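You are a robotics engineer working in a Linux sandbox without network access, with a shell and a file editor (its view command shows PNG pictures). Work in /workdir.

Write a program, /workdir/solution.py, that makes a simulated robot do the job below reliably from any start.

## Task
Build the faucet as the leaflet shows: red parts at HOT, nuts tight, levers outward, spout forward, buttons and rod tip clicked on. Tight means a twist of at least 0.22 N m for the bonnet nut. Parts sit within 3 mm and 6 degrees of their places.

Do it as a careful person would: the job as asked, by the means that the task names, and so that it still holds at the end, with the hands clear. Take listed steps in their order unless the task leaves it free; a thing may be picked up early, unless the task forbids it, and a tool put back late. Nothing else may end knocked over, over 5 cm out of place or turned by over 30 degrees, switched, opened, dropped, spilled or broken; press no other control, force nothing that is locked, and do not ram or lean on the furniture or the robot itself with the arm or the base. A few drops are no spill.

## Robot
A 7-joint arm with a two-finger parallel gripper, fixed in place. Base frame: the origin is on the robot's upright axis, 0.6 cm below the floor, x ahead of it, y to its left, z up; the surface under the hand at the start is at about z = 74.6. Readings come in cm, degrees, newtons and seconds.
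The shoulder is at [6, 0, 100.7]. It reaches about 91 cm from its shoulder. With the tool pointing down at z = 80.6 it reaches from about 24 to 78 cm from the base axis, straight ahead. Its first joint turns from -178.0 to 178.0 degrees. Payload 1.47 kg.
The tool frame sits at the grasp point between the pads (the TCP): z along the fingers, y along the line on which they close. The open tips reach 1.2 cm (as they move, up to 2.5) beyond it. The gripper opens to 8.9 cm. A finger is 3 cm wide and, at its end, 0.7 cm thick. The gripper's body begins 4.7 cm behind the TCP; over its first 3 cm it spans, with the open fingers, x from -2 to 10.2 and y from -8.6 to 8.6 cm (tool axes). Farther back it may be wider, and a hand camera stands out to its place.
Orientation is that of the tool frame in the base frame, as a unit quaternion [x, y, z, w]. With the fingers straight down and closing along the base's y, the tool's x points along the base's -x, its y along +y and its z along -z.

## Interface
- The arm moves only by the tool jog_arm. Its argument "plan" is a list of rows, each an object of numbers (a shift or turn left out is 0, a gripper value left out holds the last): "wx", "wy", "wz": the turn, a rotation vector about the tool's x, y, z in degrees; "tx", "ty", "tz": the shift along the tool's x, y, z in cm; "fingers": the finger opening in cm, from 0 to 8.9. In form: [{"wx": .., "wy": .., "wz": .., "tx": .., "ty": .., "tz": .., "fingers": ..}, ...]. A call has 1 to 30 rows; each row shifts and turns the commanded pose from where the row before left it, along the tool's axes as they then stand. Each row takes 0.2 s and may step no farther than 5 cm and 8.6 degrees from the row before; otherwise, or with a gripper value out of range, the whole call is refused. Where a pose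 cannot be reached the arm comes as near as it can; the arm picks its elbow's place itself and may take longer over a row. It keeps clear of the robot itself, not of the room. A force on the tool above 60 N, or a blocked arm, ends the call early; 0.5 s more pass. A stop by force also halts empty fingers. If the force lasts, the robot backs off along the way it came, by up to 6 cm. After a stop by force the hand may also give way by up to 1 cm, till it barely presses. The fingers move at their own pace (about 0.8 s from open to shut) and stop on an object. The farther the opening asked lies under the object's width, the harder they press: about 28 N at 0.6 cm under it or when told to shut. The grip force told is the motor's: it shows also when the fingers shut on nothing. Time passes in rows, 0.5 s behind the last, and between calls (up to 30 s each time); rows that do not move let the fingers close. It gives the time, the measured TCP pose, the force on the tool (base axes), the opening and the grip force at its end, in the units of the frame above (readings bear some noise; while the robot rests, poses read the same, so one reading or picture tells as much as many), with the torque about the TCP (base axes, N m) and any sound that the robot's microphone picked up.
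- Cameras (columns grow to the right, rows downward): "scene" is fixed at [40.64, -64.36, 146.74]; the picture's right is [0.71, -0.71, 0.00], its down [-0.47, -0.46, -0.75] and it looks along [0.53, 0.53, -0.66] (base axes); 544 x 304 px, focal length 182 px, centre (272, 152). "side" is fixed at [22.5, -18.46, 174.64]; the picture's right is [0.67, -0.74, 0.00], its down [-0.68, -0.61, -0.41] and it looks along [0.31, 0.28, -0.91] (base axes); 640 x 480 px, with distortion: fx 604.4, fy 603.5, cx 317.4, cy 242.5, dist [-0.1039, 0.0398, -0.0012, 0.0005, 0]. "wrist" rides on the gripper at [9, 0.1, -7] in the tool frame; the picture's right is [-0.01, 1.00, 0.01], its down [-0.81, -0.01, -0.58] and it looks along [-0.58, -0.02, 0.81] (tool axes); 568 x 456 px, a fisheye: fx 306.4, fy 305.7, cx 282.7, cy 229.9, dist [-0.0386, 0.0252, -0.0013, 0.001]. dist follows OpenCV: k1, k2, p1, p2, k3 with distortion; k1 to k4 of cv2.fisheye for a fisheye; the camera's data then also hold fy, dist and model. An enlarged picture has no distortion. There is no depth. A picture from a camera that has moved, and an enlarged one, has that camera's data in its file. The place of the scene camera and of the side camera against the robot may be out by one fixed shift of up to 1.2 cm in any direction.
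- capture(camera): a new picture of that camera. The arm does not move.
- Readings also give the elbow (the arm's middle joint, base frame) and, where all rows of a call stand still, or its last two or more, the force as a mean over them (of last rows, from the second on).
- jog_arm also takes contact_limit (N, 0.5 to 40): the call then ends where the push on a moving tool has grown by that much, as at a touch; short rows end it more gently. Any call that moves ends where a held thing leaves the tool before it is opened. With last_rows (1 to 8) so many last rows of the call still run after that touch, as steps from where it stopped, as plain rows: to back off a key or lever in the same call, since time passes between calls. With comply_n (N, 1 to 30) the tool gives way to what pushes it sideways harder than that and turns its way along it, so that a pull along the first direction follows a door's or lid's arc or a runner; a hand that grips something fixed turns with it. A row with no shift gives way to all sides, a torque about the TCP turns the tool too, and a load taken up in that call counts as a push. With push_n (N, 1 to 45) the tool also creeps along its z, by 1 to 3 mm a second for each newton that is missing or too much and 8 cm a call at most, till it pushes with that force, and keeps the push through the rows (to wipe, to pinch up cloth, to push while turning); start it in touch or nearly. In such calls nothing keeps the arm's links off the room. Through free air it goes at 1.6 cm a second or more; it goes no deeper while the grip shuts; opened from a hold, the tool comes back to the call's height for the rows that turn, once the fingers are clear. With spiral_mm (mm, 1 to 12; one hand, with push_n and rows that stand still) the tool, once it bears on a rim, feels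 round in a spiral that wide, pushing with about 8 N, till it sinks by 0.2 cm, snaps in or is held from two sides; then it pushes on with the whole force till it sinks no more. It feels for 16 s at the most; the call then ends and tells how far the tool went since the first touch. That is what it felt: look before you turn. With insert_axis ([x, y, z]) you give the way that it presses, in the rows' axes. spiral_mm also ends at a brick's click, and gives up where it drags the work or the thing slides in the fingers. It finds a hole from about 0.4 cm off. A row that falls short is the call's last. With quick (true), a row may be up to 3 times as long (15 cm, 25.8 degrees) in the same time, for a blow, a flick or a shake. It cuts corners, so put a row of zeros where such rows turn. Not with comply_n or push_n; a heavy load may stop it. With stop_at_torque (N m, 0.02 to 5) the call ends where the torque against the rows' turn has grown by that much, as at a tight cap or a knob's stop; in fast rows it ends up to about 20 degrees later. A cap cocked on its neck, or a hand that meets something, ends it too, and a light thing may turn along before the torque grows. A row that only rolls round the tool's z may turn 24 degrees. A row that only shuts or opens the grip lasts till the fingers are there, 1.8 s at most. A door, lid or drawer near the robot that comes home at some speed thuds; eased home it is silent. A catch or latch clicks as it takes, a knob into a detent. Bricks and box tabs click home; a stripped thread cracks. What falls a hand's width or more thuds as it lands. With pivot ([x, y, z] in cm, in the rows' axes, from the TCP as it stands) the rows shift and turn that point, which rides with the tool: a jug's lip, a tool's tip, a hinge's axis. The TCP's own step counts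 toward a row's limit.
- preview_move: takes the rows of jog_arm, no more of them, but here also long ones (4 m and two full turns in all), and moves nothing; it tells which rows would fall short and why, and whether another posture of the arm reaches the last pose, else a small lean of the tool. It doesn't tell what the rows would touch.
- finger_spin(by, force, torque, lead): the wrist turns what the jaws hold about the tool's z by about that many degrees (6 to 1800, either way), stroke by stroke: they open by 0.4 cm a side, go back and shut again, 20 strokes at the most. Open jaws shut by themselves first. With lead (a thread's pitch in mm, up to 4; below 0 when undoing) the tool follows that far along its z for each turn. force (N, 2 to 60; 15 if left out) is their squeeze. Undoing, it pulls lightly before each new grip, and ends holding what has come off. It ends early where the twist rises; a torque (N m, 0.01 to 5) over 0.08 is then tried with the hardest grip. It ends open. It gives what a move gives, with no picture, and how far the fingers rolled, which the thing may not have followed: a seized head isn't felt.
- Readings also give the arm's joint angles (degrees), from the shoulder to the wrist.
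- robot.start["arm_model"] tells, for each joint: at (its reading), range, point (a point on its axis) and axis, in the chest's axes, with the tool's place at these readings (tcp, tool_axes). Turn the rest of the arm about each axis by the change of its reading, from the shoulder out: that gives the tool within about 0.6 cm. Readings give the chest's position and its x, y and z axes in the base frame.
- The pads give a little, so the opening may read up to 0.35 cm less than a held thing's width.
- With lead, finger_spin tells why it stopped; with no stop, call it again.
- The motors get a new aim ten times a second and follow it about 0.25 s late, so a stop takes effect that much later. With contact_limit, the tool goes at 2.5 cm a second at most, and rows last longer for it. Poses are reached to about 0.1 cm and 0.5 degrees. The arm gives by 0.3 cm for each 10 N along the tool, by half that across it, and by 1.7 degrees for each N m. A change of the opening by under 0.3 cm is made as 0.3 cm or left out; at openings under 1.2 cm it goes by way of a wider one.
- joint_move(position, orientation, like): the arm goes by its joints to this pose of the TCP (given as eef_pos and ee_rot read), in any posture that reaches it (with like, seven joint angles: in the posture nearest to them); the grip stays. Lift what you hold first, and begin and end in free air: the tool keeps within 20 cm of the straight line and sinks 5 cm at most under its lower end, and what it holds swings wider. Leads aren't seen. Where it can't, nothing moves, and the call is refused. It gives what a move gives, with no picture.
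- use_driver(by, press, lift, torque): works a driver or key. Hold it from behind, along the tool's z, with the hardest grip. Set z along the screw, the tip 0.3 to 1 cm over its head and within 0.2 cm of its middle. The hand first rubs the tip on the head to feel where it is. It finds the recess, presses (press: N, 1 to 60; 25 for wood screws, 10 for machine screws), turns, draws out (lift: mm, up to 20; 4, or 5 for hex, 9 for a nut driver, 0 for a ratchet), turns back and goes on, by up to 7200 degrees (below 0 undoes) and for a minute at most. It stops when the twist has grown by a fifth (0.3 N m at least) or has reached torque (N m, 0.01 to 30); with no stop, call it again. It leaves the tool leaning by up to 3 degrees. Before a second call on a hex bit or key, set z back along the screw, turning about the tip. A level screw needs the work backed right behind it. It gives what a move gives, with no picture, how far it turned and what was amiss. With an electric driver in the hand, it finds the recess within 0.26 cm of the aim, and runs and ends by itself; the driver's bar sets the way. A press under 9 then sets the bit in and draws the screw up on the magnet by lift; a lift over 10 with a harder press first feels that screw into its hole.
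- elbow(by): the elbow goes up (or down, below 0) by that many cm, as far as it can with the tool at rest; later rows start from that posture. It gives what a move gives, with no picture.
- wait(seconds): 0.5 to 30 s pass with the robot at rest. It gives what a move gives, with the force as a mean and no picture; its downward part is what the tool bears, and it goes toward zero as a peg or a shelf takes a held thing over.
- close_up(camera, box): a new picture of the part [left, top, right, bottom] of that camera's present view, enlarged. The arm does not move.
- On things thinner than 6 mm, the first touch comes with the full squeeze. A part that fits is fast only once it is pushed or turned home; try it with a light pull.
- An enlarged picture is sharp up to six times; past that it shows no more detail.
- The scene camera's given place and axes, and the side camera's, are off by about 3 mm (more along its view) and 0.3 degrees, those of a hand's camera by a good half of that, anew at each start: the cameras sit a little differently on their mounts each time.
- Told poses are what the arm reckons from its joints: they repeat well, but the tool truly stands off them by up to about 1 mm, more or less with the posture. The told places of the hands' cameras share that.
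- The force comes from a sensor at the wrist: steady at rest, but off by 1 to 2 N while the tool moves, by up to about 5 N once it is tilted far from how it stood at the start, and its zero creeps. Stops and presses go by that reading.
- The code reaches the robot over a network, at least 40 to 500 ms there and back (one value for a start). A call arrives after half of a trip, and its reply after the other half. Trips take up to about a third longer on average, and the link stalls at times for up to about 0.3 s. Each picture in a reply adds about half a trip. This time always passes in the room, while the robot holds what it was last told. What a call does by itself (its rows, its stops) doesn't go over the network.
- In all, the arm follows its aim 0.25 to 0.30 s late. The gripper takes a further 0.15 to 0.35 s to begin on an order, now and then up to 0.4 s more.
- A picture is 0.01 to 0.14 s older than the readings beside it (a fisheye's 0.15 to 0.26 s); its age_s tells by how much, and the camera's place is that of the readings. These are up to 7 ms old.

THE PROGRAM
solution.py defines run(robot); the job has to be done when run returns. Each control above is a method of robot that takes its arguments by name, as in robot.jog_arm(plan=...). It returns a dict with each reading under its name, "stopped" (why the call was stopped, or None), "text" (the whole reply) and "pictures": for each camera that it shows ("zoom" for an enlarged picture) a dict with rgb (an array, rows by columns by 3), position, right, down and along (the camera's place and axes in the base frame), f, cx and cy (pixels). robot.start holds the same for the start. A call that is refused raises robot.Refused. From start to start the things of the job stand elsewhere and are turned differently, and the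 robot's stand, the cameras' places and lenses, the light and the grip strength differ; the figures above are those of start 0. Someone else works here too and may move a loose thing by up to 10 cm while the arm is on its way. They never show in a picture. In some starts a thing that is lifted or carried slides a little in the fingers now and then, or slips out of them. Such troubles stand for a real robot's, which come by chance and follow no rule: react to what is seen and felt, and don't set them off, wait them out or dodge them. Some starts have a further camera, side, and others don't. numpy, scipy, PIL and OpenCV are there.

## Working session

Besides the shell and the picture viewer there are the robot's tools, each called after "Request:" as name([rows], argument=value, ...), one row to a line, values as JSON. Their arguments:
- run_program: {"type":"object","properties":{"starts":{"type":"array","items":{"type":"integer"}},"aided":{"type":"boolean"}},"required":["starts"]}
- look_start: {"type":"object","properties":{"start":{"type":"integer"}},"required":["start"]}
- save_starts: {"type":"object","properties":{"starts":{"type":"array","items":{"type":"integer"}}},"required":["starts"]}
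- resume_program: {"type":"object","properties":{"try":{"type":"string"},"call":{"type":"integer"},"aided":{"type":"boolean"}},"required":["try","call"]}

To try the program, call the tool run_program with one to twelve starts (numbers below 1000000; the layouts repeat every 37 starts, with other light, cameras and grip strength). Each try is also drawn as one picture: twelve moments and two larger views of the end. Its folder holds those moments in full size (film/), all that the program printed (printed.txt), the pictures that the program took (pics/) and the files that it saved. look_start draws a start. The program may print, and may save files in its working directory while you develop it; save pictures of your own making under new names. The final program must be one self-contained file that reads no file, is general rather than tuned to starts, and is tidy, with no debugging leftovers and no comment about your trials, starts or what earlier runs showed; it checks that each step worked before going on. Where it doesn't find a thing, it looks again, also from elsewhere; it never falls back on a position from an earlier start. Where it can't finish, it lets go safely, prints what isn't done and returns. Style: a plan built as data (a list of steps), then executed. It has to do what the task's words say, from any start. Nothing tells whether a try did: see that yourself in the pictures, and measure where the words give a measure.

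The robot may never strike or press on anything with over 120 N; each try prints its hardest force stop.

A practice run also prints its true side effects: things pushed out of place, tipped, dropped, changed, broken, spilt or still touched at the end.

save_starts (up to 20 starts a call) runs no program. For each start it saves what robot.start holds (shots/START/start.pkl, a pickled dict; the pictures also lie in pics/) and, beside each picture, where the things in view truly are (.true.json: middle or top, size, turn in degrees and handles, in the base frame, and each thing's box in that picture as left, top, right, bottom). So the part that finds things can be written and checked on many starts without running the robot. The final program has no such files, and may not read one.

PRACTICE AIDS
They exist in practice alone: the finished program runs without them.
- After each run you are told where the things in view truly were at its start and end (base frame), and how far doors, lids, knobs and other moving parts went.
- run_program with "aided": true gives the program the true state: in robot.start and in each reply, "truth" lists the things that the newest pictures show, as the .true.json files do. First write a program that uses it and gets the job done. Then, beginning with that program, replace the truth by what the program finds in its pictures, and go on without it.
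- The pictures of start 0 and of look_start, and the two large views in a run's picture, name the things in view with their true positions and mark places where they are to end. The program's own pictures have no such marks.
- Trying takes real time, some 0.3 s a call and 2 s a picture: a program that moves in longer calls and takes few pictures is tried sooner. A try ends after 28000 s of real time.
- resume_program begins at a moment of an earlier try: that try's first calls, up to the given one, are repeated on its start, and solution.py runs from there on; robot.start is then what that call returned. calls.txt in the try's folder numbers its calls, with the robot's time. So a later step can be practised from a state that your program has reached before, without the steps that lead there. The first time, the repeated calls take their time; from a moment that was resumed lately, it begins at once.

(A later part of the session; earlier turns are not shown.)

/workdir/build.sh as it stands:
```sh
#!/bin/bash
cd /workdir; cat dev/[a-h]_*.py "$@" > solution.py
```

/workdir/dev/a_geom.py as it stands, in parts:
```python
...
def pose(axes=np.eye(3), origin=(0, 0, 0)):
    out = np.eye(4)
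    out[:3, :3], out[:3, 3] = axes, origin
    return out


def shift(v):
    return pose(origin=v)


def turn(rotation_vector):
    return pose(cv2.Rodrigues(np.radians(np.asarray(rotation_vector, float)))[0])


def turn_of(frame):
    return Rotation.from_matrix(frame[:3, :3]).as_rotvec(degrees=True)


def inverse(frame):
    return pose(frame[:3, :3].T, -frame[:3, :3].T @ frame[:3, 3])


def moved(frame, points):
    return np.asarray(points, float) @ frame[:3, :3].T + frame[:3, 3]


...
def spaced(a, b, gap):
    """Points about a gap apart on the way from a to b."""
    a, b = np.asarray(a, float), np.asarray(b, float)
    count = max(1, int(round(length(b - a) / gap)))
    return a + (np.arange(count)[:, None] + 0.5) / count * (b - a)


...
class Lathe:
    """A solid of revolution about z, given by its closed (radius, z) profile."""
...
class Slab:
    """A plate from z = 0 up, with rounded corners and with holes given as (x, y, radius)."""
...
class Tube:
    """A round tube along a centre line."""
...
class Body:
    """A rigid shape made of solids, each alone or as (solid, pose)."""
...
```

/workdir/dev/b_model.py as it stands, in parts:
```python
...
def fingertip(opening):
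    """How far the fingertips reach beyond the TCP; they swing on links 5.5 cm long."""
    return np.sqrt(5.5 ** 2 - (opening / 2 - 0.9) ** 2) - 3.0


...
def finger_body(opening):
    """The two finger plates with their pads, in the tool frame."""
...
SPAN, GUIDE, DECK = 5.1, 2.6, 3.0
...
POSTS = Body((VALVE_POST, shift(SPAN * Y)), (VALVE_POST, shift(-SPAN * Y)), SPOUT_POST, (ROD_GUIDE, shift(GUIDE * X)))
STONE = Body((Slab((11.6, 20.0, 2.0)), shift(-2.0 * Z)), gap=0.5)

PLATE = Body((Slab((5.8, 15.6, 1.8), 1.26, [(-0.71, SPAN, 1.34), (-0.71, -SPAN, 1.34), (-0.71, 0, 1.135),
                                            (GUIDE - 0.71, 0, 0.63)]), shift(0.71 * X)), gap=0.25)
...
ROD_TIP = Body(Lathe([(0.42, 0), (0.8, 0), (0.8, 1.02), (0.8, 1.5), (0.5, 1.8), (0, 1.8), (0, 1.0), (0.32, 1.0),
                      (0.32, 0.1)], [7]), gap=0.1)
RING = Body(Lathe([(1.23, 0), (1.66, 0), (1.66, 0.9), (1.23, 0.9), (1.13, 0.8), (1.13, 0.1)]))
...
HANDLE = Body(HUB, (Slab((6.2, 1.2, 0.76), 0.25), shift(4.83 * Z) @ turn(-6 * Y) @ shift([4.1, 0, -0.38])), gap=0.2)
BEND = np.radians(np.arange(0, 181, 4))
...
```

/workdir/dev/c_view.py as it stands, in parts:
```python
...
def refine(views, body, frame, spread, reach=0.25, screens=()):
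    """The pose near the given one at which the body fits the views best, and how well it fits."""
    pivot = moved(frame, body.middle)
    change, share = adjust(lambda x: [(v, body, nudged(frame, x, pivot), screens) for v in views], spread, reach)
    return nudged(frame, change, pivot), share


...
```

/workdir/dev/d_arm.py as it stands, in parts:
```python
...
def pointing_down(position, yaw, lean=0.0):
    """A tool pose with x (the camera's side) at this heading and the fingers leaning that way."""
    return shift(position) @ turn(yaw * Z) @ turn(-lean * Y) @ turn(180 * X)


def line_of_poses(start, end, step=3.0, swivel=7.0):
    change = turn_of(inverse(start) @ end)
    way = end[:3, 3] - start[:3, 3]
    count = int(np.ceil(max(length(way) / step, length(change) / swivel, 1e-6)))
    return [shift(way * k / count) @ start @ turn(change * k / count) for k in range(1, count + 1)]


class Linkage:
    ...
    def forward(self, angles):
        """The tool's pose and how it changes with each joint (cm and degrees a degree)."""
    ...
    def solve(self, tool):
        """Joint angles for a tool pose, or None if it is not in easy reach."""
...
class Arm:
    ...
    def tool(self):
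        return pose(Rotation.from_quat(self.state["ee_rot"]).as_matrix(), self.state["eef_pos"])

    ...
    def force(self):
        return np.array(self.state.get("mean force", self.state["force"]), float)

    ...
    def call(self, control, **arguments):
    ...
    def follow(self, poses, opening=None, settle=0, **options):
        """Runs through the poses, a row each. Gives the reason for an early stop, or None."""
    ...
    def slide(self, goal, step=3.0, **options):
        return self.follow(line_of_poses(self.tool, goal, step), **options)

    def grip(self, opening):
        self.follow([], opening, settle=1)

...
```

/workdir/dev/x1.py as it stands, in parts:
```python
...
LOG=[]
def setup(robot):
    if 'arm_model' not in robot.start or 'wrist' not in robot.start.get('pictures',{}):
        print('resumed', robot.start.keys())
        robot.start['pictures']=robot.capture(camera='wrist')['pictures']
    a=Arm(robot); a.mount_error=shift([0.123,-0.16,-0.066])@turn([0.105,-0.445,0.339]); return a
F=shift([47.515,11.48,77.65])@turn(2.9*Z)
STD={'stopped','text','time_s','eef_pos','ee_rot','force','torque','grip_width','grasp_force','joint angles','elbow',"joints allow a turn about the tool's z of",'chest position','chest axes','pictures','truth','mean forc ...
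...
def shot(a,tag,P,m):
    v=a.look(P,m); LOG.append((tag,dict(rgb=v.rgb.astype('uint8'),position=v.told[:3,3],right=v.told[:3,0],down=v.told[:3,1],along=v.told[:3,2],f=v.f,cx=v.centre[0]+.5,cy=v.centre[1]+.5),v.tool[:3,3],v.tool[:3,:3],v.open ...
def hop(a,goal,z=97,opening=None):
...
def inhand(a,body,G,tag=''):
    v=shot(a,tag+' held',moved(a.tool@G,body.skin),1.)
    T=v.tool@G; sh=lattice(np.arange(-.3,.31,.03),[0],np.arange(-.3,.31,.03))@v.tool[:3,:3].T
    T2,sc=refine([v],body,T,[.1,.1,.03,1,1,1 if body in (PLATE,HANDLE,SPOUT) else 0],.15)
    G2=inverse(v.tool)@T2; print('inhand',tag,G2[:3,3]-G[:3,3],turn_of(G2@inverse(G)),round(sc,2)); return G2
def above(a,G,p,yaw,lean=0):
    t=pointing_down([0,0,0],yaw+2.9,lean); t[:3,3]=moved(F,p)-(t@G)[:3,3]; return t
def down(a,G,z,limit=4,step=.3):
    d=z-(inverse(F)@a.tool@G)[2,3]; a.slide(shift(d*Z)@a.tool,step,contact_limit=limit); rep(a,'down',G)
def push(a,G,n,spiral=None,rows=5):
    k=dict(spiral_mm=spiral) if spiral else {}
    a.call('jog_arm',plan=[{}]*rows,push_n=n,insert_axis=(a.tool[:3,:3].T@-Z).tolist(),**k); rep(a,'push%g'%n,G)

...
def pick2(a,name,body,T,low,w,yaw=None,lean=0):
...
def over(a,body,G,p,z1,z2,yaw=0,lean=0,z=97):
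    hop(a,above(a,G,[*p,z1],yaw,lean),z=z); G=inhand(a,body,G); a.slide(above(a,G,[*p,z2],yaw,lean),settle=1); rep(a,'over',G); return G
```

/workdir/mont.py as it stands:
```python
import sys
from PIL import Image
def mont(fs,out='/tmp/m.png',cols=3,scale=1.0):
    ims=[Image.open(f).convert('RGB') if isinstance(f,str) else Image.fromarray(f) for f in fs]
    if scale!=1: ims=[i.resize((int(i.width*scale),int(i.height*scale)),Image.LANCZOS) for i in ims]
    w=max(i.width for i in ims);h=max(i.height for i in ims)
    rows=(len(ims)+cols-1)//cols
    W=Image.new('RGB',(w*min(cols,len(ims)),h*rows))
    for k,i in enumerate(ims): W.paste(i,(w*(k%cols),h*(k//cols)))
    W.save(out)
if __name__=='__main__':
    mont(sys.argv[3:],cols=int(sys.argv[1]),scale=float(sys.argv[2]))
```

View /tmp/m.png

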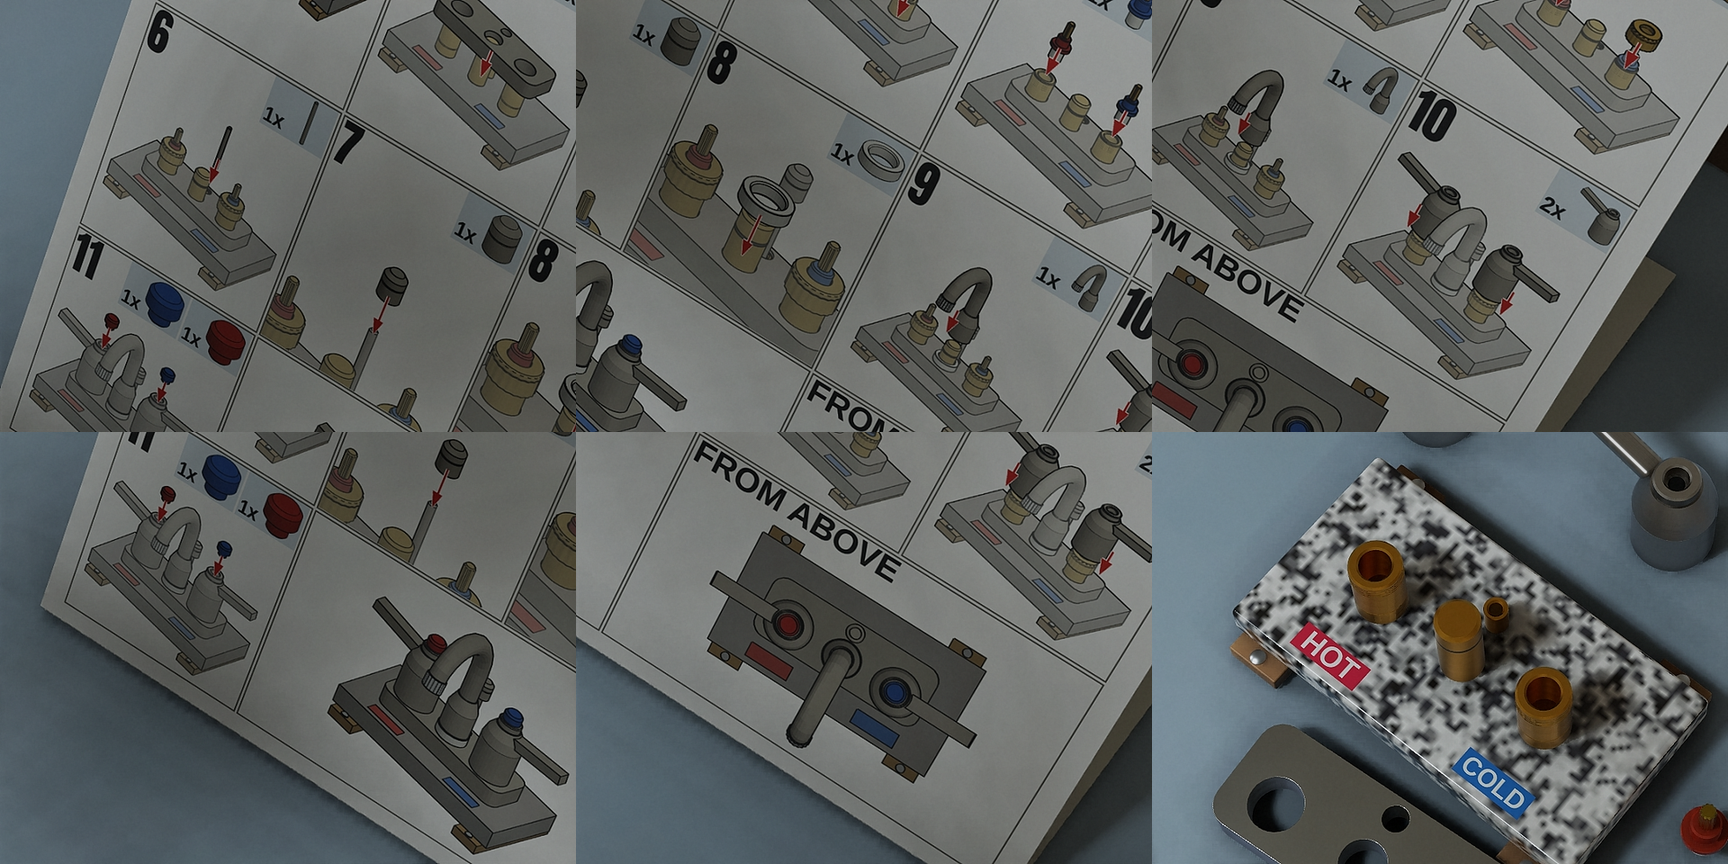

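```bash
cd /workdir && python3 - <<'E'
s=open('dev/b_model.py').read()
a=s.index("BEND = ")
s=s[:a]+'''BEND = np.radians(np.linspace(0, 168.7, 43))
SPOUT_LINE = np.vstack([spaced([0, 0, 4.0], [0, 0, 7.02], 0.28),
                        np.column_stack([4 * np.cos(BEND) - 4, 0 * BEND, 7.16 + 4 * np.sin(BEND)])])
SPOUT = Body(Lathe([(1.44, 0), (1.59, 0), (1.59, 2.9), (0.95, 4.02), (0, 4.02), (0, 2.6), (1.13, 2.6), (1.13, 0.3)],
                   [6, 7]),
             Tube(SPOUT_LINE, 0.945),
             (Lathe([(0, -0.19), (1.03, -0.19), (1.03, 1.18), (0, 1.18)]), shift(SPOUT_LINE[-1]) @ turn(-168.7 * Y)),
             gap=0.2)


'''
s=s.replace("STONE = Body((Slab((11.6, 20.0, 2.0)), shift(-2.0 * Z)), gap=0.5)",
"""STONE = Body((Slab((11.0, 21.0, DECK)), shift([0.4, 0, -DECK])),
             *[(Slab((13.4, 3.0, 1.3)), shift([0.35, y, -DECK])) for y in (-7.7, 7.7)], gap=0.5)""")
open('dev/b_model.py','w').write(s)
E
cat > /tmp/e.py <<'E'
def rep(a,tag,G=None):
    s=a.state; T=inverse(F)@a.tool@G if G is not None else a.tool
    print(tag,T[:3,3],turn_of(T).round(1) if G is not None else '','F',a.force,'T',s['torque'],'w',a.opening,(s['stopped'] or '')[:30],{k:v for k,v in s.items() if k not in STD and 'stop' not in k})
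def run(robot):
  a=setup(robot); TZ=74.65
  try:
    T=F@shift([GUIDE+.3,0.05,6.35]); g=pointing_down(T[:3,3]+.4*Z,2.9)@shift(-fingertip(1.6)*Z)
    hop(a,shift(5*Z)@g,opening=3,z=92); shot(a,'tip0',moved(T,ROD_TIP.skin),4); a.slide(g,1,settle=1); a.grip(0); G=inhand(a,ROD_TIP,inverse(a.tool)@T,'tip'); rep(a,'held',G)
    for n in (30,38,45): push(a,G,n)
    a.slide(F@shift([GUIDE,0,6.4])@inverse(G),settle=3); rep(a,'relax',G)
    for k in range(4): a.slide(shift(.25*Z)@a.tool,settle=3); rep(a,'pull',G)
    shot(a,'tip1',moved(T,ROD_TIP.skin),5)
    a.slide(F@shift([GUIDE,0,6.2])@inverse(G),.3,settle=3); rep(a,'back',G); a.grip(2.6); a.slide(shift(5*Z)@a.tool,settle=2)
    for yaw in (70,-70):
        hop(a,pointing_down(moved(F,[GUIDE,0,5]),yaw,-20)@shift([-1,0,-9]),z=92); shot(a,'rod',moved(F,[[GUIDE,0,1],[GUIDE,0,8]]),2)
    S=np.array([[0.0099,-0.1015,-0.9948,64.17],[-0.9884,-0.1516,0.0057,-27.5048],[-0.1515,0.9832,-0.1018,76.5207],[0,0,0,1]]); S[:3,:3]=Rotation.from_matrix(S[:3,:3]).as_matrix()
    b=np.radians(35); tz=-np.array([0,np.cos(b),np.sin(b)]); tx=np.array([0,np.sin(b),-np.cos(b)])
    H=pose(np.column_stack([tx,np.cross(tz,tx),tz]),[0,0,6.6])@shift([.7,0,.75-fingertip(1.9)])
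    g=S@H; print('ik',a.linkage.solve(g),a.linkage.solve(F@shift(2.7*Z)@H),'low',moved(g,finger_body(1.9).skin)[:,2].min()-TZ)
    hop(a,pointing_down([58,-24,90],150),opening=3.4); v=shot(a,'spout',moved(S,SPOUT.skin),1); S2,sc=refine([v],SPOUT,S,[.2,.2,.05,1,1,2]); print(S2[:3,3]-S[:3,3],sc)
    pickle.dump((S,H),open('sh.pkl','wb'))
  finally: pickle.dump(LOG,open('log.pkl','wb'))
E
./build.sh dev/x1.py /tmp/e.py
```

```text
(no output)
```

Request:
resume_program(try="010_start0", call=217, aided=true)

```text
start 0: the program crashed; ended at 541 s after 26 calls; force stops 1, the hardest at 86 N; side effects: none; picture: runs/011_start0/film.png
truly, at the start (base frame, cm): cover plate middle [38.0, 8.5, 75.5], turned -82.0 degrees; valve seat middle [29.9, 18.7, 75.3], turned -37.0 degrees; hot cartridge middle [49.2, -2.5, 77.0], turned -77.0 degrees; faucet handle middle [60.7, 11.8, 77.8], turned 87.0 degrees; valve seat middle [42.2, 38.9, 75.3], turned -45.0 degrees; cold cartridge middle [30.3, -1.2, 77.0], turned 158.0 degrees; faucet handle middle [57.3, 25.5, 77.8], turned 98.0 degrees; spout ring middle [53.3, 40.6, 75.1], turned -180.0 degrees; spout middle [58.0, -23.7, 76.4], turned 55.0 degrees; lift rod middle [60.3, -13.9, 79.4], turned -73.0 degrees; bonnet nut middle [55.0, -11.7, 75.4], turned 31.0 degrees; hot index button middle [49.5, 35.7, 75.4], turned -88.0 degrees; bonnet nut middle [46.2, -15.9, 75.4], turned 176.0 degrees; cold index button middle [34.2, -5.5, 75.4], turned -28.0 degrees; lift rod tip middle [41.9, -7.5, 75.5], turned -19.0 degrees
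truly, at the end (base frame, cm): cover plate middle [37.9, 8.2, 75.5], turned -91.0 degrees; valve seat middle [47.8, 6.4, 79.5], turned -74.0 degrees; hot cartridge middle [47.3, 16.6, 82.7], turned -73.0 degrees; faucet handle middle [60.7, 11.8, 77.8], turned 87.0 degrees; valve seat middle [47.3, 16.6, 79.5], turned -97.0 degrees; cold cartridge middle [47.9, 6.4, 82.6], turned 164.0 degrees; faucet handle middle [57.3, 25.5, 77.8], turned 98.0 degrees; spout ring middle [47.6, 11.5, 78.1], turned 148.0 degrees; spout middle [58.0, -23.7, 76.4], turned 55.0 degrees; lift rod middle [50.3, 11.6, 81.2], turned -53.0 degrees; bonnet nut middle [47.8, 6.4, 81.8], turned 169.0 degrees; hot index button middle [49.5, 35.7, 75.4], turned -88.0 degrees; bonnet nut middle [47.3, 16.6, 81.8], turned -112.0 degrees; cold index button middle [34.2, -5.5, 75.4], turned -28.0 degrees; lift rod tip middle [46.9, 14.4, 78.4], turned 109.0 degrees; parts block middle [61.6, -12.6, 76.5], turned -105.0 degrees
resumed dict_keys(['stopped', 'text', 'time_s', 'eef_pos', 'ee_rot', 'force', 'torque', 'grip_width', 'grasp_force', 'joint angles', 'elbow', 'chest position', 'chest axes', 'stops so far', '5.35 times; it has an f, cx and cy of its own', 'truth', 'pictures', 'arm_model'])
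inhand tip [0.03 0.07 0.01] [-0.18 -2.69  0.  ] 0.72
held [ 2.93 -0.02  6.34] [-0.2  2.7  0. ] F [0.65 0.16 0.51] T [-0.02, 0.07, 0.01] w 1.56  {}
push30 [3.03 0.02 6.26] [-0.1  2.2  0. ] F [-9.   -2.67 23.1 ] T [-0.1, 0.28, 0.0] w 1.56  {}
push38 [3.31 0.04 5.45] [0.  1.8 0. ] F [-9.65 -3.6  30.89] T [-0.04, 0.24, 0.02] w 1.56  {}
push45 [3.63 0.05 3.94] [0.1 1.4 0. ] F [-5.63 -3.16 33.37] T [-0.05, 0.18, 0.02] w 1.53  {}
relax [ 2.21 -0.04  4.85] [-0.2  0.6 -0. ] F [6.55 0.69 5.46] T [0.0, 0.06, 0.01] w 1.53  {}
pull [ 2.02 -0.    4.85] [-0.2  1.   0.1] F [ 1.83 -0.34  3.34] T [-0.01, 0.04, 0.0] w 1.53  {}
pull [ 1.91 -0.06  4.95] [-0.3  1.3 -0. ] F [0.53 0.05 0.33] T [0.01, 0.07, 0.0] w 1.53  {}
pull [ 1.89 -0.06  5.14] [-0.3  1.3 -0. ] F [0.57 0.08 0.44] T [-0.01, 0.06, 0.0] w 1.53  {}
pull [ 1.88 -0.07  5.44] [-0.3  1.2 -0. ] F [0.48 0.13 0.42] T [0.0, 0.06, 0.0] w 1.53  {}
back [ 2.6  -0.03  6.17] [-0.   0.3  0. ] F [ 0.37 -0.08  0.42] T [0.0, 0.04, 0.0] w 1.53  {}
posture -13.5 -3.3
ik [ -33.03   29.61    0.    117.61   90.11   27.24 -112.32] [ 39.37  24.67   0.   109.88 -41.28  86.82 -35.03] low 0.06679006876528604
Traceback (most recent call last):
  File "solution.py", line 755, in run
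    hop(a,pointing_down([58,-24,90],150),opening=3.4); v=shot(a,'spout',moved(S,SPOUT.skin),1); S2,sc=refine([v],SPOUT,S,[.2,.2,.05,1,1,2]); print(S2[:3,3]-S[:3,3],sc)
    ~~~^^^^^^^^^^^^^^^^^^^^^^^^^^^^^^^^^^^^^^^^^^^^^^
  File "solution.py", line 684, in hop
    q0,q1=a.linkage.solve(s),a.linkage.solve(g); n=int(np.abs(q1-q0).max()/5)+1
                                                              ~~^~~
TypeError: unsupported operand type(s) for -: 'NoneType' and 'float'
```

```bash
cd /workdir && ls runs/011_start0/pics/*.png | tail; python3 mont.py 3 1 $(ls runs/011_start0/pics/*zoom.png | tail -5) $(ls runs/010_start0/pics/*zoom.png | tail -4 | head -1)
```

```text
runs/011_start0/pics/255_zoom.png
runs/011_start0/pics/256_wrist.png
runs/011_start0/pics/259_zoom.png
runs/011_start0/pics/262_zoom.png
runs/011_start0/pics/272_zoom.png
runs/011_start0/pics/278_zoom.png
runs/011_start0/pics/282_zoom.png
```

View /tmp/m.png

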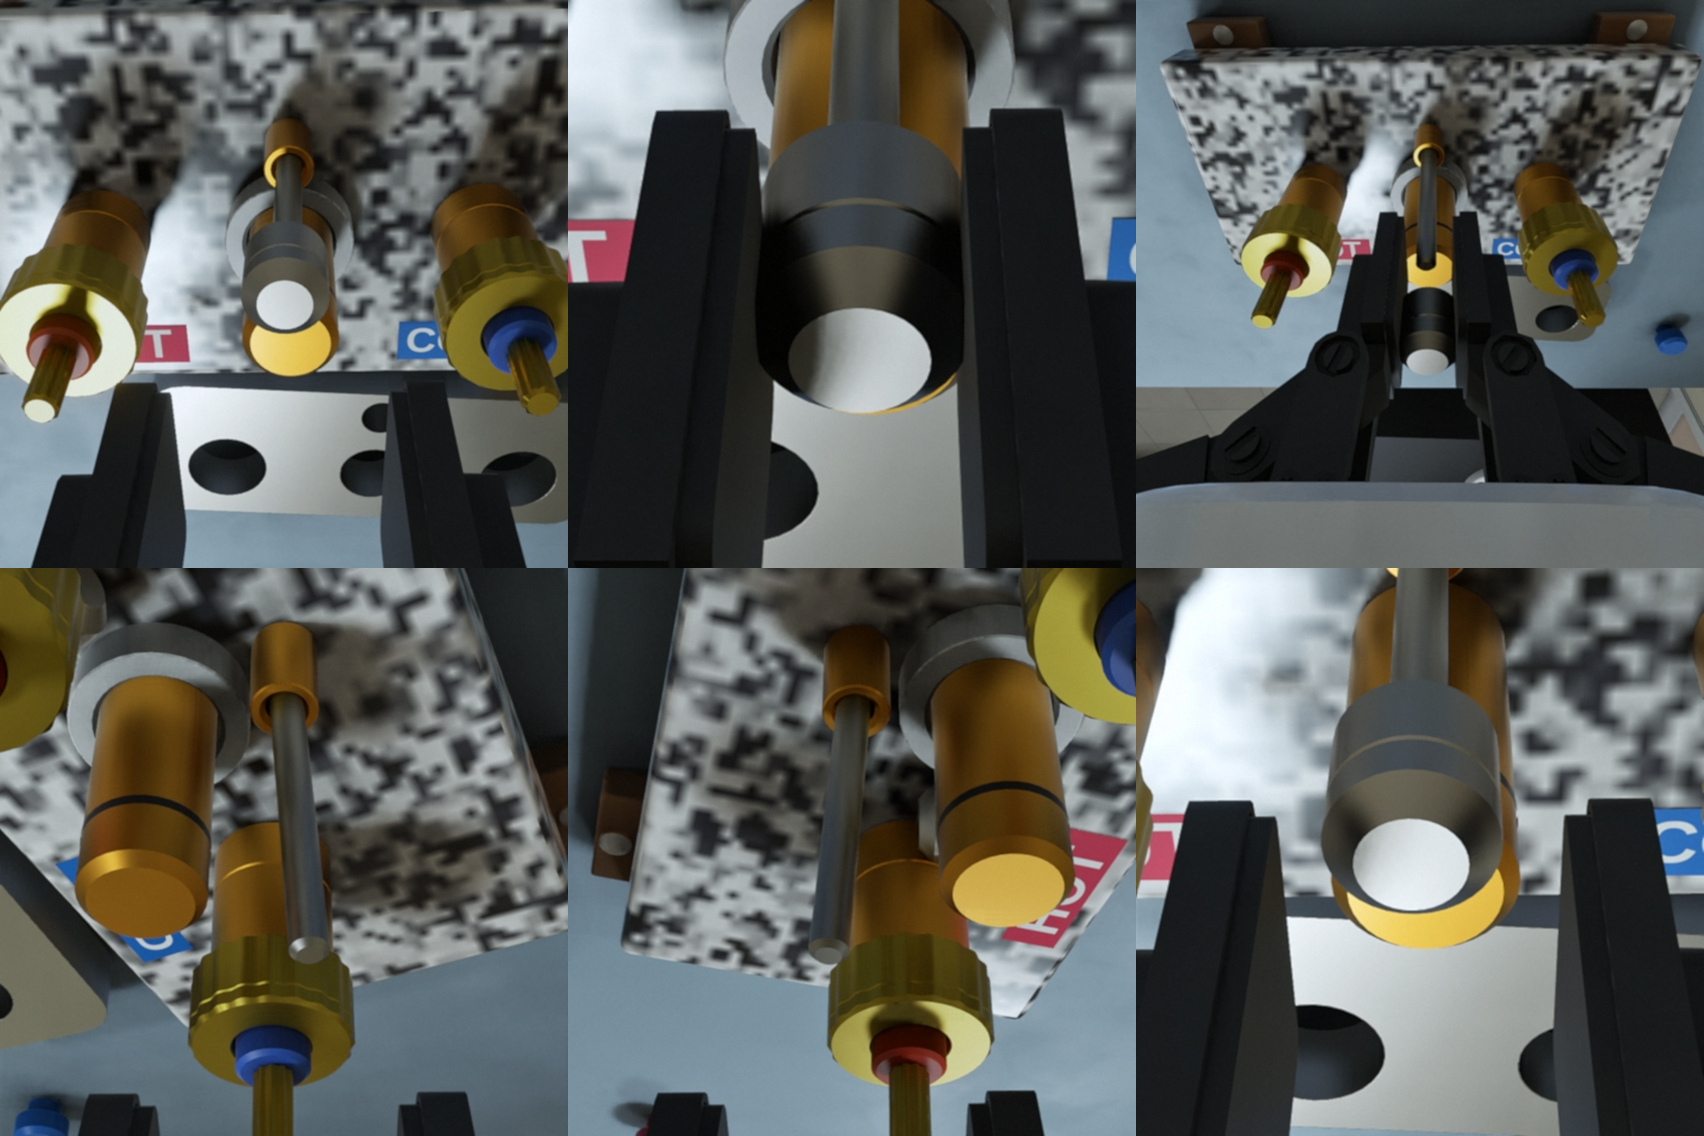

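```bash
cd /workdir && grep -n "44[0-9]\.[0-9] s" runs/010_start0/calls.txt; cat >> dev/x1.py <<'E'
def extra(s): return [l for l in s['text'].split('\n') if l.split(':')[0] not in STD and not l.startswith('stops so')]
def rep(a,tag,G=None):
    s=a.state; T=inverse(F)@a.tool@G if G is not None else a.tool
    print(tag,T[:3,3],turn_of(T).round(1) if G is not None else '','F',a.force,'T',s['torque'],'w',a.opening,[l[:90] for l in extra(s)])
E
sed -i "s/print('resumed', robot.start.keys())/pass/" dev/x1.py
cat > /tmp/e.py <<'E'
def run(robot):
  a=setup(robot); TZ=74.65
  try:
    G=inhand(a,ROD_TIP,inverse(a.tool)@F@shift([2.5,-.02,7.97]),'tip')
    a.slide(above(a,G,[GUIDE+.03,0,7.2],0),.5,settle=2); rep(a,'at',G)
    for k in range(14):
        a.call('jog_arm',plan=[{'tz':.11},{},{},{}]); rep(a,'step',G)
        if a.force[2]>20: break
    for k in range(14):
        a.call('jog_arm',plan=[{'tz':-.11},{},{},{}]); rep(a,'back',G)
        if (inverse(F)@a.tool@G)[2,3]>6.9: break
    shot(a,'tip1',moved(a.tool@G,ROD_TIP.skin),4)
  finally: pickle.dump(LOG,open('log.pkl','wb'))
E
./build.sh dev/x1.py /tmp/e.py
```

```text
189:189 440.9 s jog_arm
190:190 443.4 s jog_arm
191:191 443.6 s close_up
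192:192 444.9 s jog_arm
193:193 447.2 s jog_arm
```

Request:
resume_program(try="010_start0", call=192, aided=true)

```text
start 0: the program ran to its end; ended at 487 s after 30 calls; force stops 1, the hardest at 86 N; side effects: fa knob is still touched; picture: runs/012_start0/film.png
truly, at the start (base frame, cm): cover plate middle [38.0, 8.5, 75.5], turned -82.0 degrees; valve seat middle [29.9, 18.7, 75.3], turned -37.0 degrees; hot cartridge middle [49.2, -2.5, 77.0], turned -77.0 degrees; faucet handle middle [60.7, 11.8, 77.8], turned 87.0 degrees; valve seat middle [42.2, 38.9, 75.3], turned -45.0 degrees; cold cartridge middle [30.3, -1.2, 77.0], turned 158.0 degrees; faucet handle middle [57.3, 25.5, 77.8], turned 98.0 degrees; spout ring middle [53.3, 40.6, 75.1], turned -180.0 degrees; spout middle [58.0, -23.7, 76.4], turned 55.0 degrees; lift rod middle [60.3, -13.9, 79.4], turned -73.0 degrees; bonnet nut middle [55.0, -11.7, 75.4], turned 31.0 degrees; hot index button middle [49.5, 35.7, 75.4], turned -88.0 degrees; bonnet nut middle [46.2, -15.9, 75.4], turned 176.0 degrees; cold index button middle [34.2, -5.5, 75.4], turned -28.0 degrees; lift rod tip middle [41.9, -7.5, 75.5], turned -19.0 degrees
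truly, at the end (base frame, cm): cover plate middle [37.9, 8.2, 75.5], turned -91.0 degrees; valve seat middle [47.8, 6.4, 79.5], turned -74.0 degrees; hot cartridge middle [47.3, 16.6, 82.7], turned -73.0 degrees; faucet handle middle [60.7, 11.8, 77.8], turned 87.0 degrees; valve seat middle [47.3, 16.6, 79.5], turned -97.0 degrees; cold cartridge middle [47.9, 6.4, 82.6], turned 164.0 degrees; faucet handle middle [57.3, 25.5, 77.8], turned 98.0 degrees; spout ring middle [53.3, 40.6, 75.1], turned -180.0 degrees; spout middle [58.0, -23.7, 76.4], turned 55.0 degrees; lift rod middle [50.2, 11.7, 81.2], turned -53.0 degrees; bonnet nut middle [47.8, 6.4, 81.8], turned 169.0 degrees; hot index button middle [49.5, 35.7, 75.4], turned -88.0 degrees; bonnet nut middle [47.3, 16.6, 81.8], turned -112.0 degrees; cold index button middle [34.2, -5.5, 75.4], turned -28.0 degrees; lift rod tip middle [50.2, 11.7, 85.5], turned -5.0 degrees; parts block middle [61.6, -12.6, 76.5], turned -105.0 degrees
inhand tip [ 0.    0.01 -0.01] [-0.54 -0.58 -0.  ] 0.71
at [2.68 0.1  7.2 ] [0.3 0.4 0.6] F [0.33 0.19 0.27] T [-0.04, 0.03, 0.0] w 1.59 []
step [2.74 0.01 7.11] [0.3 0.4 0.6] F [0.24 0.27 0.34] T [-0.04, 0.01, 0.0] w 1.59 []
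step [2.75 0.   7.01] [0.3 0.4 0.6] F [0.28 0.32 0.19] T [-0.04, 0.03, 0.0] w 1.59 []
step [2.74 0.01 6.9 ] [0.3 0.4 0.6] F [0.45 0.25 0.17] T [-0.03, 0.05, 0.0] w 1.59 []
step [2.72 0.   6.81] [0.3 0.4 0.6] F [0.48 0.17 0.15] T [-0.02, 0.05, 0.0] w 1.59 []
step [2.74 0.01 6.7 ] [0.3 0.4 0.6] F [0.56 0.18 0.08] T [-0.03, 0.07, 0.01] w 1.59 []
step [2.74 0.02 6.58] [0.3 0.4 0.6] F [0.59 0.14 0.19] T [-0.01, 0.07, 0.0] w 1.59 []
step [2.74 0.01 6.5 ] [0.3 0.4 0.6] F [0.68 0.11 0.3 ] T [-0.01, 0.09, 0.01] w 1.59 []
step [2.7  0.1  6.35] [0.3 0.4 0.6] F [ 0.42 -0.04  1.47] T [-0.02, 0.05, 0.0] w 1.59 []
step [2.72 0.08 6.34] [0.3 0.4 0.6] F [ 0.32 -0.15  2.81] T [-0.02, 0.05, 0.0] w 1.59 []
step [2.77 0.1  6.37] [0.3 0.3 0.6] F [ 0.25 -0.12  4.41] T [-0.02, 0.07, 0.01] w 1.59 []
step [2.78 0.06 6.36] [0.3 0.3 0.6] F [ 0.15 -0.07  5.9 ] T [-0.03, 0.1, 0.01] w 1.59 []
step [2.87 0.11 6.35] [0.2 0.1 0.6] F [-0.22 -0.2   9.06] T [-0.03, 0.09, 0.0] w 1.59 []
step [2.91 0.14 6.35] [0.2 0.1 0.6] F [-0.93 -0.6  10.71] T [-0.05, 0.1, 0.01] w 1.59 []
step [2.93 0.13 6.35] [ 0.4 -0.   0.6] F [-0.72 -0.21 12.23] T [-0.04, 0.1, 0.0] w 1.59 []
back [2.91 0.11 6.35] [0.4 0.2 0.6] F [-0.23 -0.1  10.61] T [-0.03, 0.1, 0.01] w 1.59 []
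back [2.87 0.09 6.35] [0.2 0.1 0.6] F [-0.17 -0.04  9.08] T [-0.04, 0.08, 0.01] w 1.59 []
back [2.86 0.12 6.35] [0.3 0.2 0.6] F [-0.07 -0.09  7.6 ] T [-0.03, 0.05, 0.01] w 1.59 []
back [2.74 0.07 6.38] [0.3 0.3 0.6] F [ 0.25 -0.12  4.79] T [-0.01, 0.08, 0.01] w 1.59 []
back [2.74 0.07 6.38] [0.3 0.4 0.6] F [ 0.32 -0.12  3.03] T [-0.04, 0.05, 0.0] w 1.59 []
back [2.7  0.07 6.38] [0.3 0.4 0.6] F [0.29 0.27 1.12] T [-0.04, 0.02, 0.01] w 1.59 []
back [2.72 0.07 6.47] [0.3 0.4 0.6] F [0.35 0.15 0.23] T [0.0, 0.04, 0.01] w 1.59 []
back [2.73 0.05 6.55] [0.3 0.4 0.6] F [ 0.34 -0.02  0.19] T [-0.01, 0.03, 0.01] w 1.59 []
back [2.7  0.08 6.65] [0.3 0.4 0.6] F [0.22 0.17 0.17] T [-0.02, 0.03, 0.0] w 1.59 []
back [2.71 0.07 6.73] [0.3 0.4 0.6] F [0.43 0.03 0.21] T [0.0, 0.04, 0.01] w 1.59 []
back [2.72 0.07 6.83] [0.3 0.4 0.6] F [0.52 0.11 0.16] T [-0.01, 0.06, 0.01] w 1.59 []
back [2.71 0.09 7.03] [0.3 0.4 0.6] F [ 0.46 -0.01  0.13] T [0.0, 0.05, 0.0] w 1.59 []
```

```bash
cd /workdir && cat >> dev/x1.py <<'E'
def servo(a,G,xy,dz,rows=3):
    p=(inverse(F)@a.tool@G)[:3,3]; d=a.tool[:3,:3].T@F[:3,:3]@np.r_[(np.array(xy)-p[:2]),dz]
    a.call('jog_arm',plan=[dict(tx=d[0],ty=d[1],tz=d[2])]+[{}]*rows)
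def rep(a,tag,G=None):
    s=a.state; T=inverse(F)@a.tool@G if G is not None else a.tool
    print(tag,T[:3,3],'F',a.force.round(1),a.opening,*[l[:90] for l in extra(s)])
E
cat > /tmp/e.py <<'E'
def run(robot):
  a=setup(robot); TZ=74.65
  try:
    G=inhand(a,ROD_TIP,inverse(a.tool)@F@shift([2.5,-.02,7.97]),'tip')
    a.slide(above(a,G,[GUIDE,0,7.2],0),.5,settle=2); rep(a,'at',G)
    for k in range(14):
        servo(a,G,[GUIDE-.05,0],-.25); rep(a,'step',G)
        if a.force[2]>25: break
    for k in range(18):
        servo(a,G,[GUIDE,0],.4 if a.force[2]>8 else .12); rep(a,'back',G)
        if (inverse(F)@a.tool@G)[2,3]>6.6 or a.force[2]<-5: break
    servo(a,G,[GUIDE,0],-.25); a.grip(2.4); a.slide(shift(3*Z)@a.tool); a.grip(0)
    G=shift(fingertip(0)*Z)@turn(180*X)@shift(-1.8*Z)
    a.slide(above(a,G,[GUIDE,0,6.6],0),.5,settle=2); rep(a,'at',G)
    for k in range(14):
        servo(a,G,[GUIDE-.07,0],-.35); rep(a,'top',G)
        if a.force[2]>52: break
    for k in range(8):
        servo(a,G,[GUIDE+.1,0],.7); rep(a,'off',G)
        if a.force[2]<2: break
    a.slide(shift(1*Z)@a.tool); a.grip(2.8)
    T=F@shift([GUIDE,0.0,6.3]); g=pointing_down(T[:3,3]+.4*Z,2.9)@shift(-fingertip(1.6)*Z); a.slide(g,1,settle=1); a.grip(0); G=inhand(a,ROD_TIP,inverse(a.tool)@T,'tip'); rep(a,'held',G)
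    for k in range(8):
        servo(a,G,[GUIDE,0],.12); rep(a,'pull',G)
        if (inverse(F)@a.tool@G)[2,3]>6.9 or a.force[2]<-5: break
    shot(a,'tip1',moved(a.tool@G,ROD_TIP.skin),4)
  finally: pickle.dump(LOG,open('log.pkl','wb'))
E
./build.sh dev/x1.py /tmp/e.py
```

```text
(no output)
```

Request:
resume_program(try="010_start0", call=192, aided=true)

```text
start 0: the program ran to its end; ended at 528 s after 58 calls; force stops 0; side effects: fa knob is still touched; picture: runs/013_start0/film.png
truly, at the start (base frame, cm): cover plate middle [38.0, 8.5, 75.5], turned -82.0 degrees; valve seat middle [29.9, 18.7, 75.3], turned -37.0 degrees; hot cartridge middle [49.2, -2.5, 77.0], turned -77.0 degrees; faucet handle middle [60.7, 11.8, 77.8], turned 87.0 degrees; valve seat middle [42.2, 38.9, 75.3], turned -45.0 degrees; cold cartridge middle [30.3, -1.2, 77.0], turned 158.0 degrees; faucet handle middle [57.3, 25.5, 77.8], turned 98.0 degrees; spout ring middle [53.3, 40.6, 75.1], turned -180.0 degrees; spout middle [58.0, -23.7, 76.4], turned 55.0 degrees; lift rod middle [60.3, -13.9, 79.4], turned -73.0 degrees; bonnet nut middle [55.0, -11.7, 75.4], turned 31.0 degrees; hot index button middle [49.5, 35.7, 75.4], turned -88.0 degrees; bonnet nut middle [46.2, -15.9, 75.4], turned 176.0 degrees; cold index button middle [34.2, -5.5, 75.4], turned -28.0 degrees; lift rod tip middle [41.9, -7.5, 75.5], turned -19.0 degrees
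truly, at the end (base frame, cm): cover plate middle [37.9, 8.2, 75.5], turned -91.0 degrees; hot cartridge middle [47.3, 16.6, 82.7], turned -73.0 degrees; faucet handle middle [60.7, 11.8, 77.8], turned 87.0 degrees; cold cartridge middle [47.9, 6.4, 82.6], turned 164.0 degrees; faucet handle middle [57.3, 25.5, 77.8], turned 98.0 degrees; spout ring middle [53.3, 40.6, 75.1], turned -180.0 degrees; spout middle [58.0, -23.7, 76.4], turned 55.0 degrees; lift rod middle [50.1, 11.6, 81.9], turned -53.0 degrees; bonnet nut middle [47.8, 6.4, 81.8], turned 169.0 degrees; hot index button middle [49.5, 35.7, 75.4], turned -88.0 degrees; bonnet nut middle [47.3, 16.6, 81.8], turned -112.0 degrees; cold index button middle [34.2, -5.5, 75.4], turned -28.0 degrees; lift rod tip middle [50.1, 11.6, 85.4], turned -6.0 degrees; parts block middle [61.6, -12.6, 76.5], turned -105.0 degrees; leaflet middle [83.2, 13.6, 86.9], turned -86.0 degrees
inhand tip [ 0.    0.01 -0.01] [-0.54 -0.59 -0.  ] 0.71
at [2.68 0.1  7.2 ] F [0.3 0.2 0.3] 1.59
step [ 2.53 -0.05  7.  ] F [0.4 0.3 0.4] 1.59
step [ 2.56 -0.04  6.68] F [0.3 0.2 0.2] 1.59
step [2.63 0.04 6.52] F [0.6 0.2 0.2] 1.59
step [2.51 0.05 6.36] F [0.8 0.  2.4] 1.59
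step [ 2.65 -0.02  6.36] F [-0.   0.   7.6] 1.59
step [ 2.64 -0.02  6.36] F [ 0.3  0.2 10.5] 1.59
step [2.67 0.02 6.36] F [ 0.1 -0.4 15.1] 1.59
step [2.7  0.03 6.35] F [-0.1 -0.3 18.2] 1.59
step [2.66 0.02 6.35] F [ 0.2  0.1 22.1] 1.59
step [2.61 0.02 6.33] F [ 0.5 -0.2 24.8] 1.59
step [2.7  0.03 6.32] F [-0.2 -0.5 29.2] 1.59
back [ 2.55 -0.    6.32] F [ 1.2  0.3 23.1] 1.59
back [ 2.37 -0.03  6.34] F [ 1.3  0.4 17.3] 1.59
back [ 2.46 -0.04  6.34] F [ 1.1  0.6 11.4] 1.59
back [ 2.36 -0.02  6.37] F [1.1 0.3 5.6] 1.59
back [2.58 0.01 6.35] F [0.8 0.5 4. ] 1.59
back [ 2.52 -0.06  6.34] F [0.7 0.2 3. ] 1.59
back [2.55 0.03 6.45] F [0.5 0.4 0.3] 1.59
back [ 2.65 -0.05  6.54] F [0.4 0.3 0.2] 1.59
back [2.56 0.02 6.65] F [0.4 0.2 0.2] 1.59
at [2.62 0.02 6.53] F [0.7 0.1 0.3] 0.0
top [2.53 0.04 6.33] F [ 0.5 -0.1  2.5] 0.0
top [2.69 0.02 6.32] F [0.2 0.1 8.9] 0.0
top [ 2.67 -0.02  6.31] F [-0.1  0.1 13.5] 0.0
top [2.74 0.02 6.3 ] F [-0.1 -0.1 19. ] 0.0
top [2.66 0.02 6.3 ] F [ 0.1 -0.4 23.5] 0.0
top [2.64 0.04 6.3 ] F [ 0.1 -0.5 27.9] 0.0
top [2.71 0.02 6.29] F [-0.2 -0.9 33.7] 0.0
top [2.62 0.04 6.18] F [-0.  -0.9 36.8] 0.0 heard: snap
top [2.66 0.02 6.18] F [-0.6 -0.5 42.2] 0.0
top [2.7  0.01 6.18] F [-1.4 -1.3 47.3] 0.0
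top [2.65 0.05 6.18] F [-0.9 -1.1 51.7] 0.0
top [2.69 0.04 6.17] F [-2.  -1.4 58.1] 0.0
off [ 2.52 -0.05  6.2 ] F [ 0.3 -0.1 47. ] 0.0
off [ 2.31 -0.07  6.18] F [ 0.2 -0.1 37.2] 0.0
off [ 2.41 -0.05  6.21] F [ 0.6 -0.1 26.3] 0.0
off [ 2.37 -0.04  6.21] F [ 1.   0.1 16.2] 0.0
off [ 2.42 -0.14  6.21] F [0.9 0.3 6.4] 0.0
off [2.54 0.   6.51] F [0.4 0.2 0.6] 0.0
inhand tip [0.06 0.01 0.03] [ 0.76 -0.5   0.  ] 0.64
held [ 2.66 -0.01  6.27] F [0.6 0.1 0.5] 1.56
pull [2.62 0.03 6.39] F [ 0.7 -0.   0.3] 1.56
pull [2.63 0.02 6.45] F [ 0.6 -0.   0.2] 1.56
pull [ 2.57 -0.01  6.64] F [0.7 0.2 0.4] 1.56
pull [ 2.58 -0.02  6.72] F [0.5 0.1 0.3] 1.56
pull [2.61 0.05 6.89] F [ 0.5 -0.1  0.4] 1.56
pull [ 2.55 -0.    6.96] F [ 0.8 -0.   0.2] 1.56
```

```bash
cd /workdir
cat >> dev/x1.py <<'E'
def hop(a,goal,z=97,opening=None):
    s=a.tool.copy(); s[2,3]=max(z,s[2,3]); g=goal.copy(); g[2,3]=max(z,g[2,3])
    a.follow(line_of_poses(a.tool,s),opening,settle=1); t0=a.state['time_s']
    q0,q1=np.array(a.state['joint angles']),a.linkage.solve(g); n=int(np.abs((q1-q0)*[1,2,1,2,1,1,.4]).max()/45)+1
    for k in range(1,n+1):
        q=q0+(q1-q0)*k/n; m=a.linkage.forward(q)[0]; m[2,3]=s[2,3]+(g[2,3]-s[2,3])*k/n
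        try: a.call('joint_move',position=m[:3,3].tolist(),orientation=Rotation.from_matrix(m[:3,:3]).as_quat().tolist(),like=q.tolist())
        except Setback as e: print('REF',str(e)[:150]); a.slide(m)
    print('hop',n,int(np.abs(q1-q0).max()),round(a.state['time_s']-t0,1),int(np.abs(q1-a.state['joint angles']).max()),end='; ')
    r=a.slide(goal,settle=2)
    if r: print('STOP',r)
def inhand(a,body,G,tag=''):
    v=shot(a,tag+' held',moved(a.tool@G,body.skin),1.)
    T=v.tool@G; big=body in (PLATE,HANDLE,SPOUT)
    T2,sc=refine([v],body,T,[.1,.1,.1 if body is SPOUT else .03,1,1,1 if big else 0],.4 if big else .15)
    G2=inverse(v.tool)@T2; print('inh',tag,G2[:3,3]-G[:3,3],turn_of(G2@inverse(G)).round(1),round(sc,2)); return G2
def sink(a,G,xy,zmin,fmax,step=.35):
    out=[]
    for k in range(30):
        servo(a,G,xy,-step,2); z=(inverse(F)@a.tool@G)[2,3]; out.append('%.2f:%.0f%s'%(z,a.force[2],a.state.get('heard','')))
        if a.force[2]>fmax or z<zmin: break
    print(' '.join(out)); rep(a,'sunk',G)
    for k in range(10):
        if a.force[2]<3: break
        servo(a,G,xy,min(1,a.force[2]*.05),2)
E
cat > /tmp/e.py <<'E'
def run(robot):
  a=setup(robot); TZ=74.65
  try:
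    a.slide(shift(-.72*Z)@a.tool,.3); a.grip(2.6)
    G=pick2(a,'spout ring',RING,shift([53.35,40.65,TZ]),.2,3.3); G=over(a,RING,G,[-.6,0],9.5,5.5); a.slide(above(a,G,[0,0,5.5],0)); down(a,G,1.5); a.grip(3.8)
    S=np.array([[0.0099,-0.1015,-0.9948,64.17],[-0.9884,-0.1516,0.0057,-27.5048],[-0.1515,0.9832,-0.1018,76.5207],[0,0,0,1]]); S[:3,:3]=Rotation.from_matrix(S[:3,:3]).as_matrix()
    b=np.radians(35); tz=-np.array([0,np.cos(b),np.sin(b)]); tx=np.array([0,np.sin(b),-np.cos(b)])
    H=pose(np.column_stack([tx,np.cross(tz,tx),tz]),[0,0,6.6])@shift([.7,0,.65-fingertip(1.9)])
    hop(a,shift(6*Z)@S@H,opening=3.4); v=shot(a,'spout',moved(S,SPOUT.skin),1); S2,sc=refine([v],SPOUT,S,[.2,.2,.05,1,1,2]); print(S2[:3,3]-S[:3,3],sc)
    a.slide(S2@H,.5,contact_limit=6); a.grip(0); G=inverse(a.tool)@S2; a.slide(shift(6*Z)@a.tool,1,settle=2); rep(a,'lifted'); G=inhand(a,SPOUT,G,'spout')
    hop(a,F@shift([-.8,0,9])@inverse(G),z=100); G=inhand(a,SPOUT,G,'spout'); a.slide(F@shift([-.8,0,5.7])@inverse(G),.5,contact_limit=5);  a.slide(F@shift([0,0,5.7])@inverse(G),.5,settle=2); G=inhand(a,SPOUT,G,'spout')
    sink(a,G,[0,0],2,16); shot(a,'spout on',moved(F@shift(2.7*Z),SPOUT.skin),2); a.grip(2.8); a.slide(a.tool@shift(-6*Z),1)
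    S=F@shift(2.7*Z); g=pointing_down(moved(S,[-2.5,0,9.8]),2.9)@shift(-fingertip(1.9)*Z)
    hop(a,shift(5*Z)@g,z=102,opening=3.4); v=shot(a,'spout',moved(S,SPOUT.skin),1); S2,sc=refine([v],SPOUT,S,[.02,.02,.5,.3,.3,3],.6); print((inverse(F)@S2)[:3,3],turn_of(inverse(F)@S2),sc)
    a.slide(g,.5,contact_limit=5); a.grip(0); G=inverse(a.tool)@S
    for ang in (5,10,0):
        a.slide(S@turn(ang*Z)@inverse(G),.3,settle=3); print('twist',a.force,a.state['torque'])
    a.grip(3.4); a.slide(shift(5*Z)@a.tool)
  finally: pickle.dump(LOG,open('log.pkl','wb'))
E
./build.sh dev/x1.py /tmp/e.py; tail -2 runs/013_start0/calls.txt
```

```text
249 527.2 s jog_arm
250 527.5 s close_up
```

Request:
resume_program(try="013_start0", call=250, aided=true)

```text
start 0: the program ran to its end; ended at 629 s after 69 calls; force stops 0; side effects: none; picture: runs/014_start0/film.png
truly, at the start (base frame, cm): cover plate middle [38.0, 8.5, 75.5], turned -82.0 degrees; valve seat middle [29.9, 18.7, 75.3], turned -37.0 degrees; hot cartridge middle [49.2, -2.5, 77.0], turned -77.0 degrees; faucet handle middle [60.7, 11.8, 77.8], turned 87.0 degrees; valve seat middle [42.2, 38.9, 75.3], turned -45.0 degrees; cold cartridge middle [30.3, -1.2, 77.0], turned 158.0 degrees; faucet handle middle [57.3, 25.5, 77.8], turned 98.0 degrees; spout ring middle [53.3, 40.6, 75.1], turned -180.0 degrees; spout middle [58.0, -23.7, 76.4], turned 55.0 degrees; lift rod middle [60.3, -13.9, 79.4], turned -73.0 degrees; bonnet nut middle [55.0, -11.7, 75.4], turned 31.0 degrees; hot index button middle [49.5, 35.7, 75.4], turned -88.0 degrees; bonnet nut middle [46.2, -15.9, 75.4], turned 176.0 degrees; cold index button middle [34.2, -5.5, 75.4], turned -28.0 degrees; lift rod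 tip middle [41.9, -7.5, 75.5], turned -19.0 degrees
truly, at the end (base frame, cm): cover plate middle [37.9, 8.2, 75.5], turned -91.0 degrees; hot cartridge middle [47.3, 16.6, 82.7], turned -73.0 degrees; faucet handle middle [60.7, 11.8, 77.8], turned 87.0 degrees; cold cartridge middle [47.9, 6.4, 82.6], turned 164.0 degrees; faucet handle middle [57.3, 25.5, 77.8], turned 98.0 degrees; spout ring middle [47.6, 11.5, 78.1], turned 147.0 degrees; spout middle [43.5, 11.2, 86.3], turned -87.0 degrees; bonnet nut middle [47.8, 6.4, 81.8], turned 169.0 degrees; hot index button middle [49.5, 35.7, 75.4], turned -88.0 degrees; bonnet nut middle [47.3, 16.6, 81.8], turned -112.0 degrees; cold index button middle [34.2, -5.5, 75.4], turned -28.0 degrees; lift rod tip middle [50.2, 11.6, 84.7], turned -6.0 degrees; parts block middle [61.6, -12.6, 76.5], turned -105.0 degrees; leaflet middle [83.2, 13.6, 86.9], turned -86.0 degrees
hop 3 46 4.6 0; inh spout ring [-0.01  0.01 -0.07] [ 0.2 -0.6  0. ] 0.82
hop 3 52 5.3 4; inh  [ 0.03 -0.02 -0.03] [ 0.   0.4 -0. ] 0.84
over [-0.66 -0.05  5.54] F [0.7 0.  0.5] 3.33
down [0.11 0.02 4.99] F [0.9 0.3 0.5] 3.33 stopped in row 4: the force on the tool changed by as much as was asked; the commanded pos
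hop 2 87 3.5 1; [-0.    0.04 -0.07] 0.5901248268402361
lifted [ 56.88 -27.76  83.55] F [ 0.2  0.  -0. ] 1.92
inh spout [ 0.03 -0.06  0.03] [ 0.3 -0.  -0.4] 0.59
hop 3 92 4.8 0; inh spout [-0.01 -0.    0.03] [ 0.4 -0.1  0.1] 0.6
inh spout [-0.02 -0.01  0.02] [ 0.  -0.1 -0.1] 0.57
5.40:0 5.05:0 4.71:0 4.33:0 4.04:0 3.63:0 3.31:0 3.00:1 2.62:1 2.62:7 2.62:16
sunk [ 0.04 -0.05  2.62] F [ 1.6 -5.  16.5] 1.89
hop 2 56 3.1 0; [-0.02 -0.01  2.47] [0.02 0.04 0.01] 0.5463982383522875
twist [1.92 0.58 3.18] [-0.05, 0.22, -0.01]
twist [3.74 1.67 2.85] [-0.06, 0.24, 0.01]
twist [4.   1.61 2.45] [0.1, -0.04, 0.02]
```

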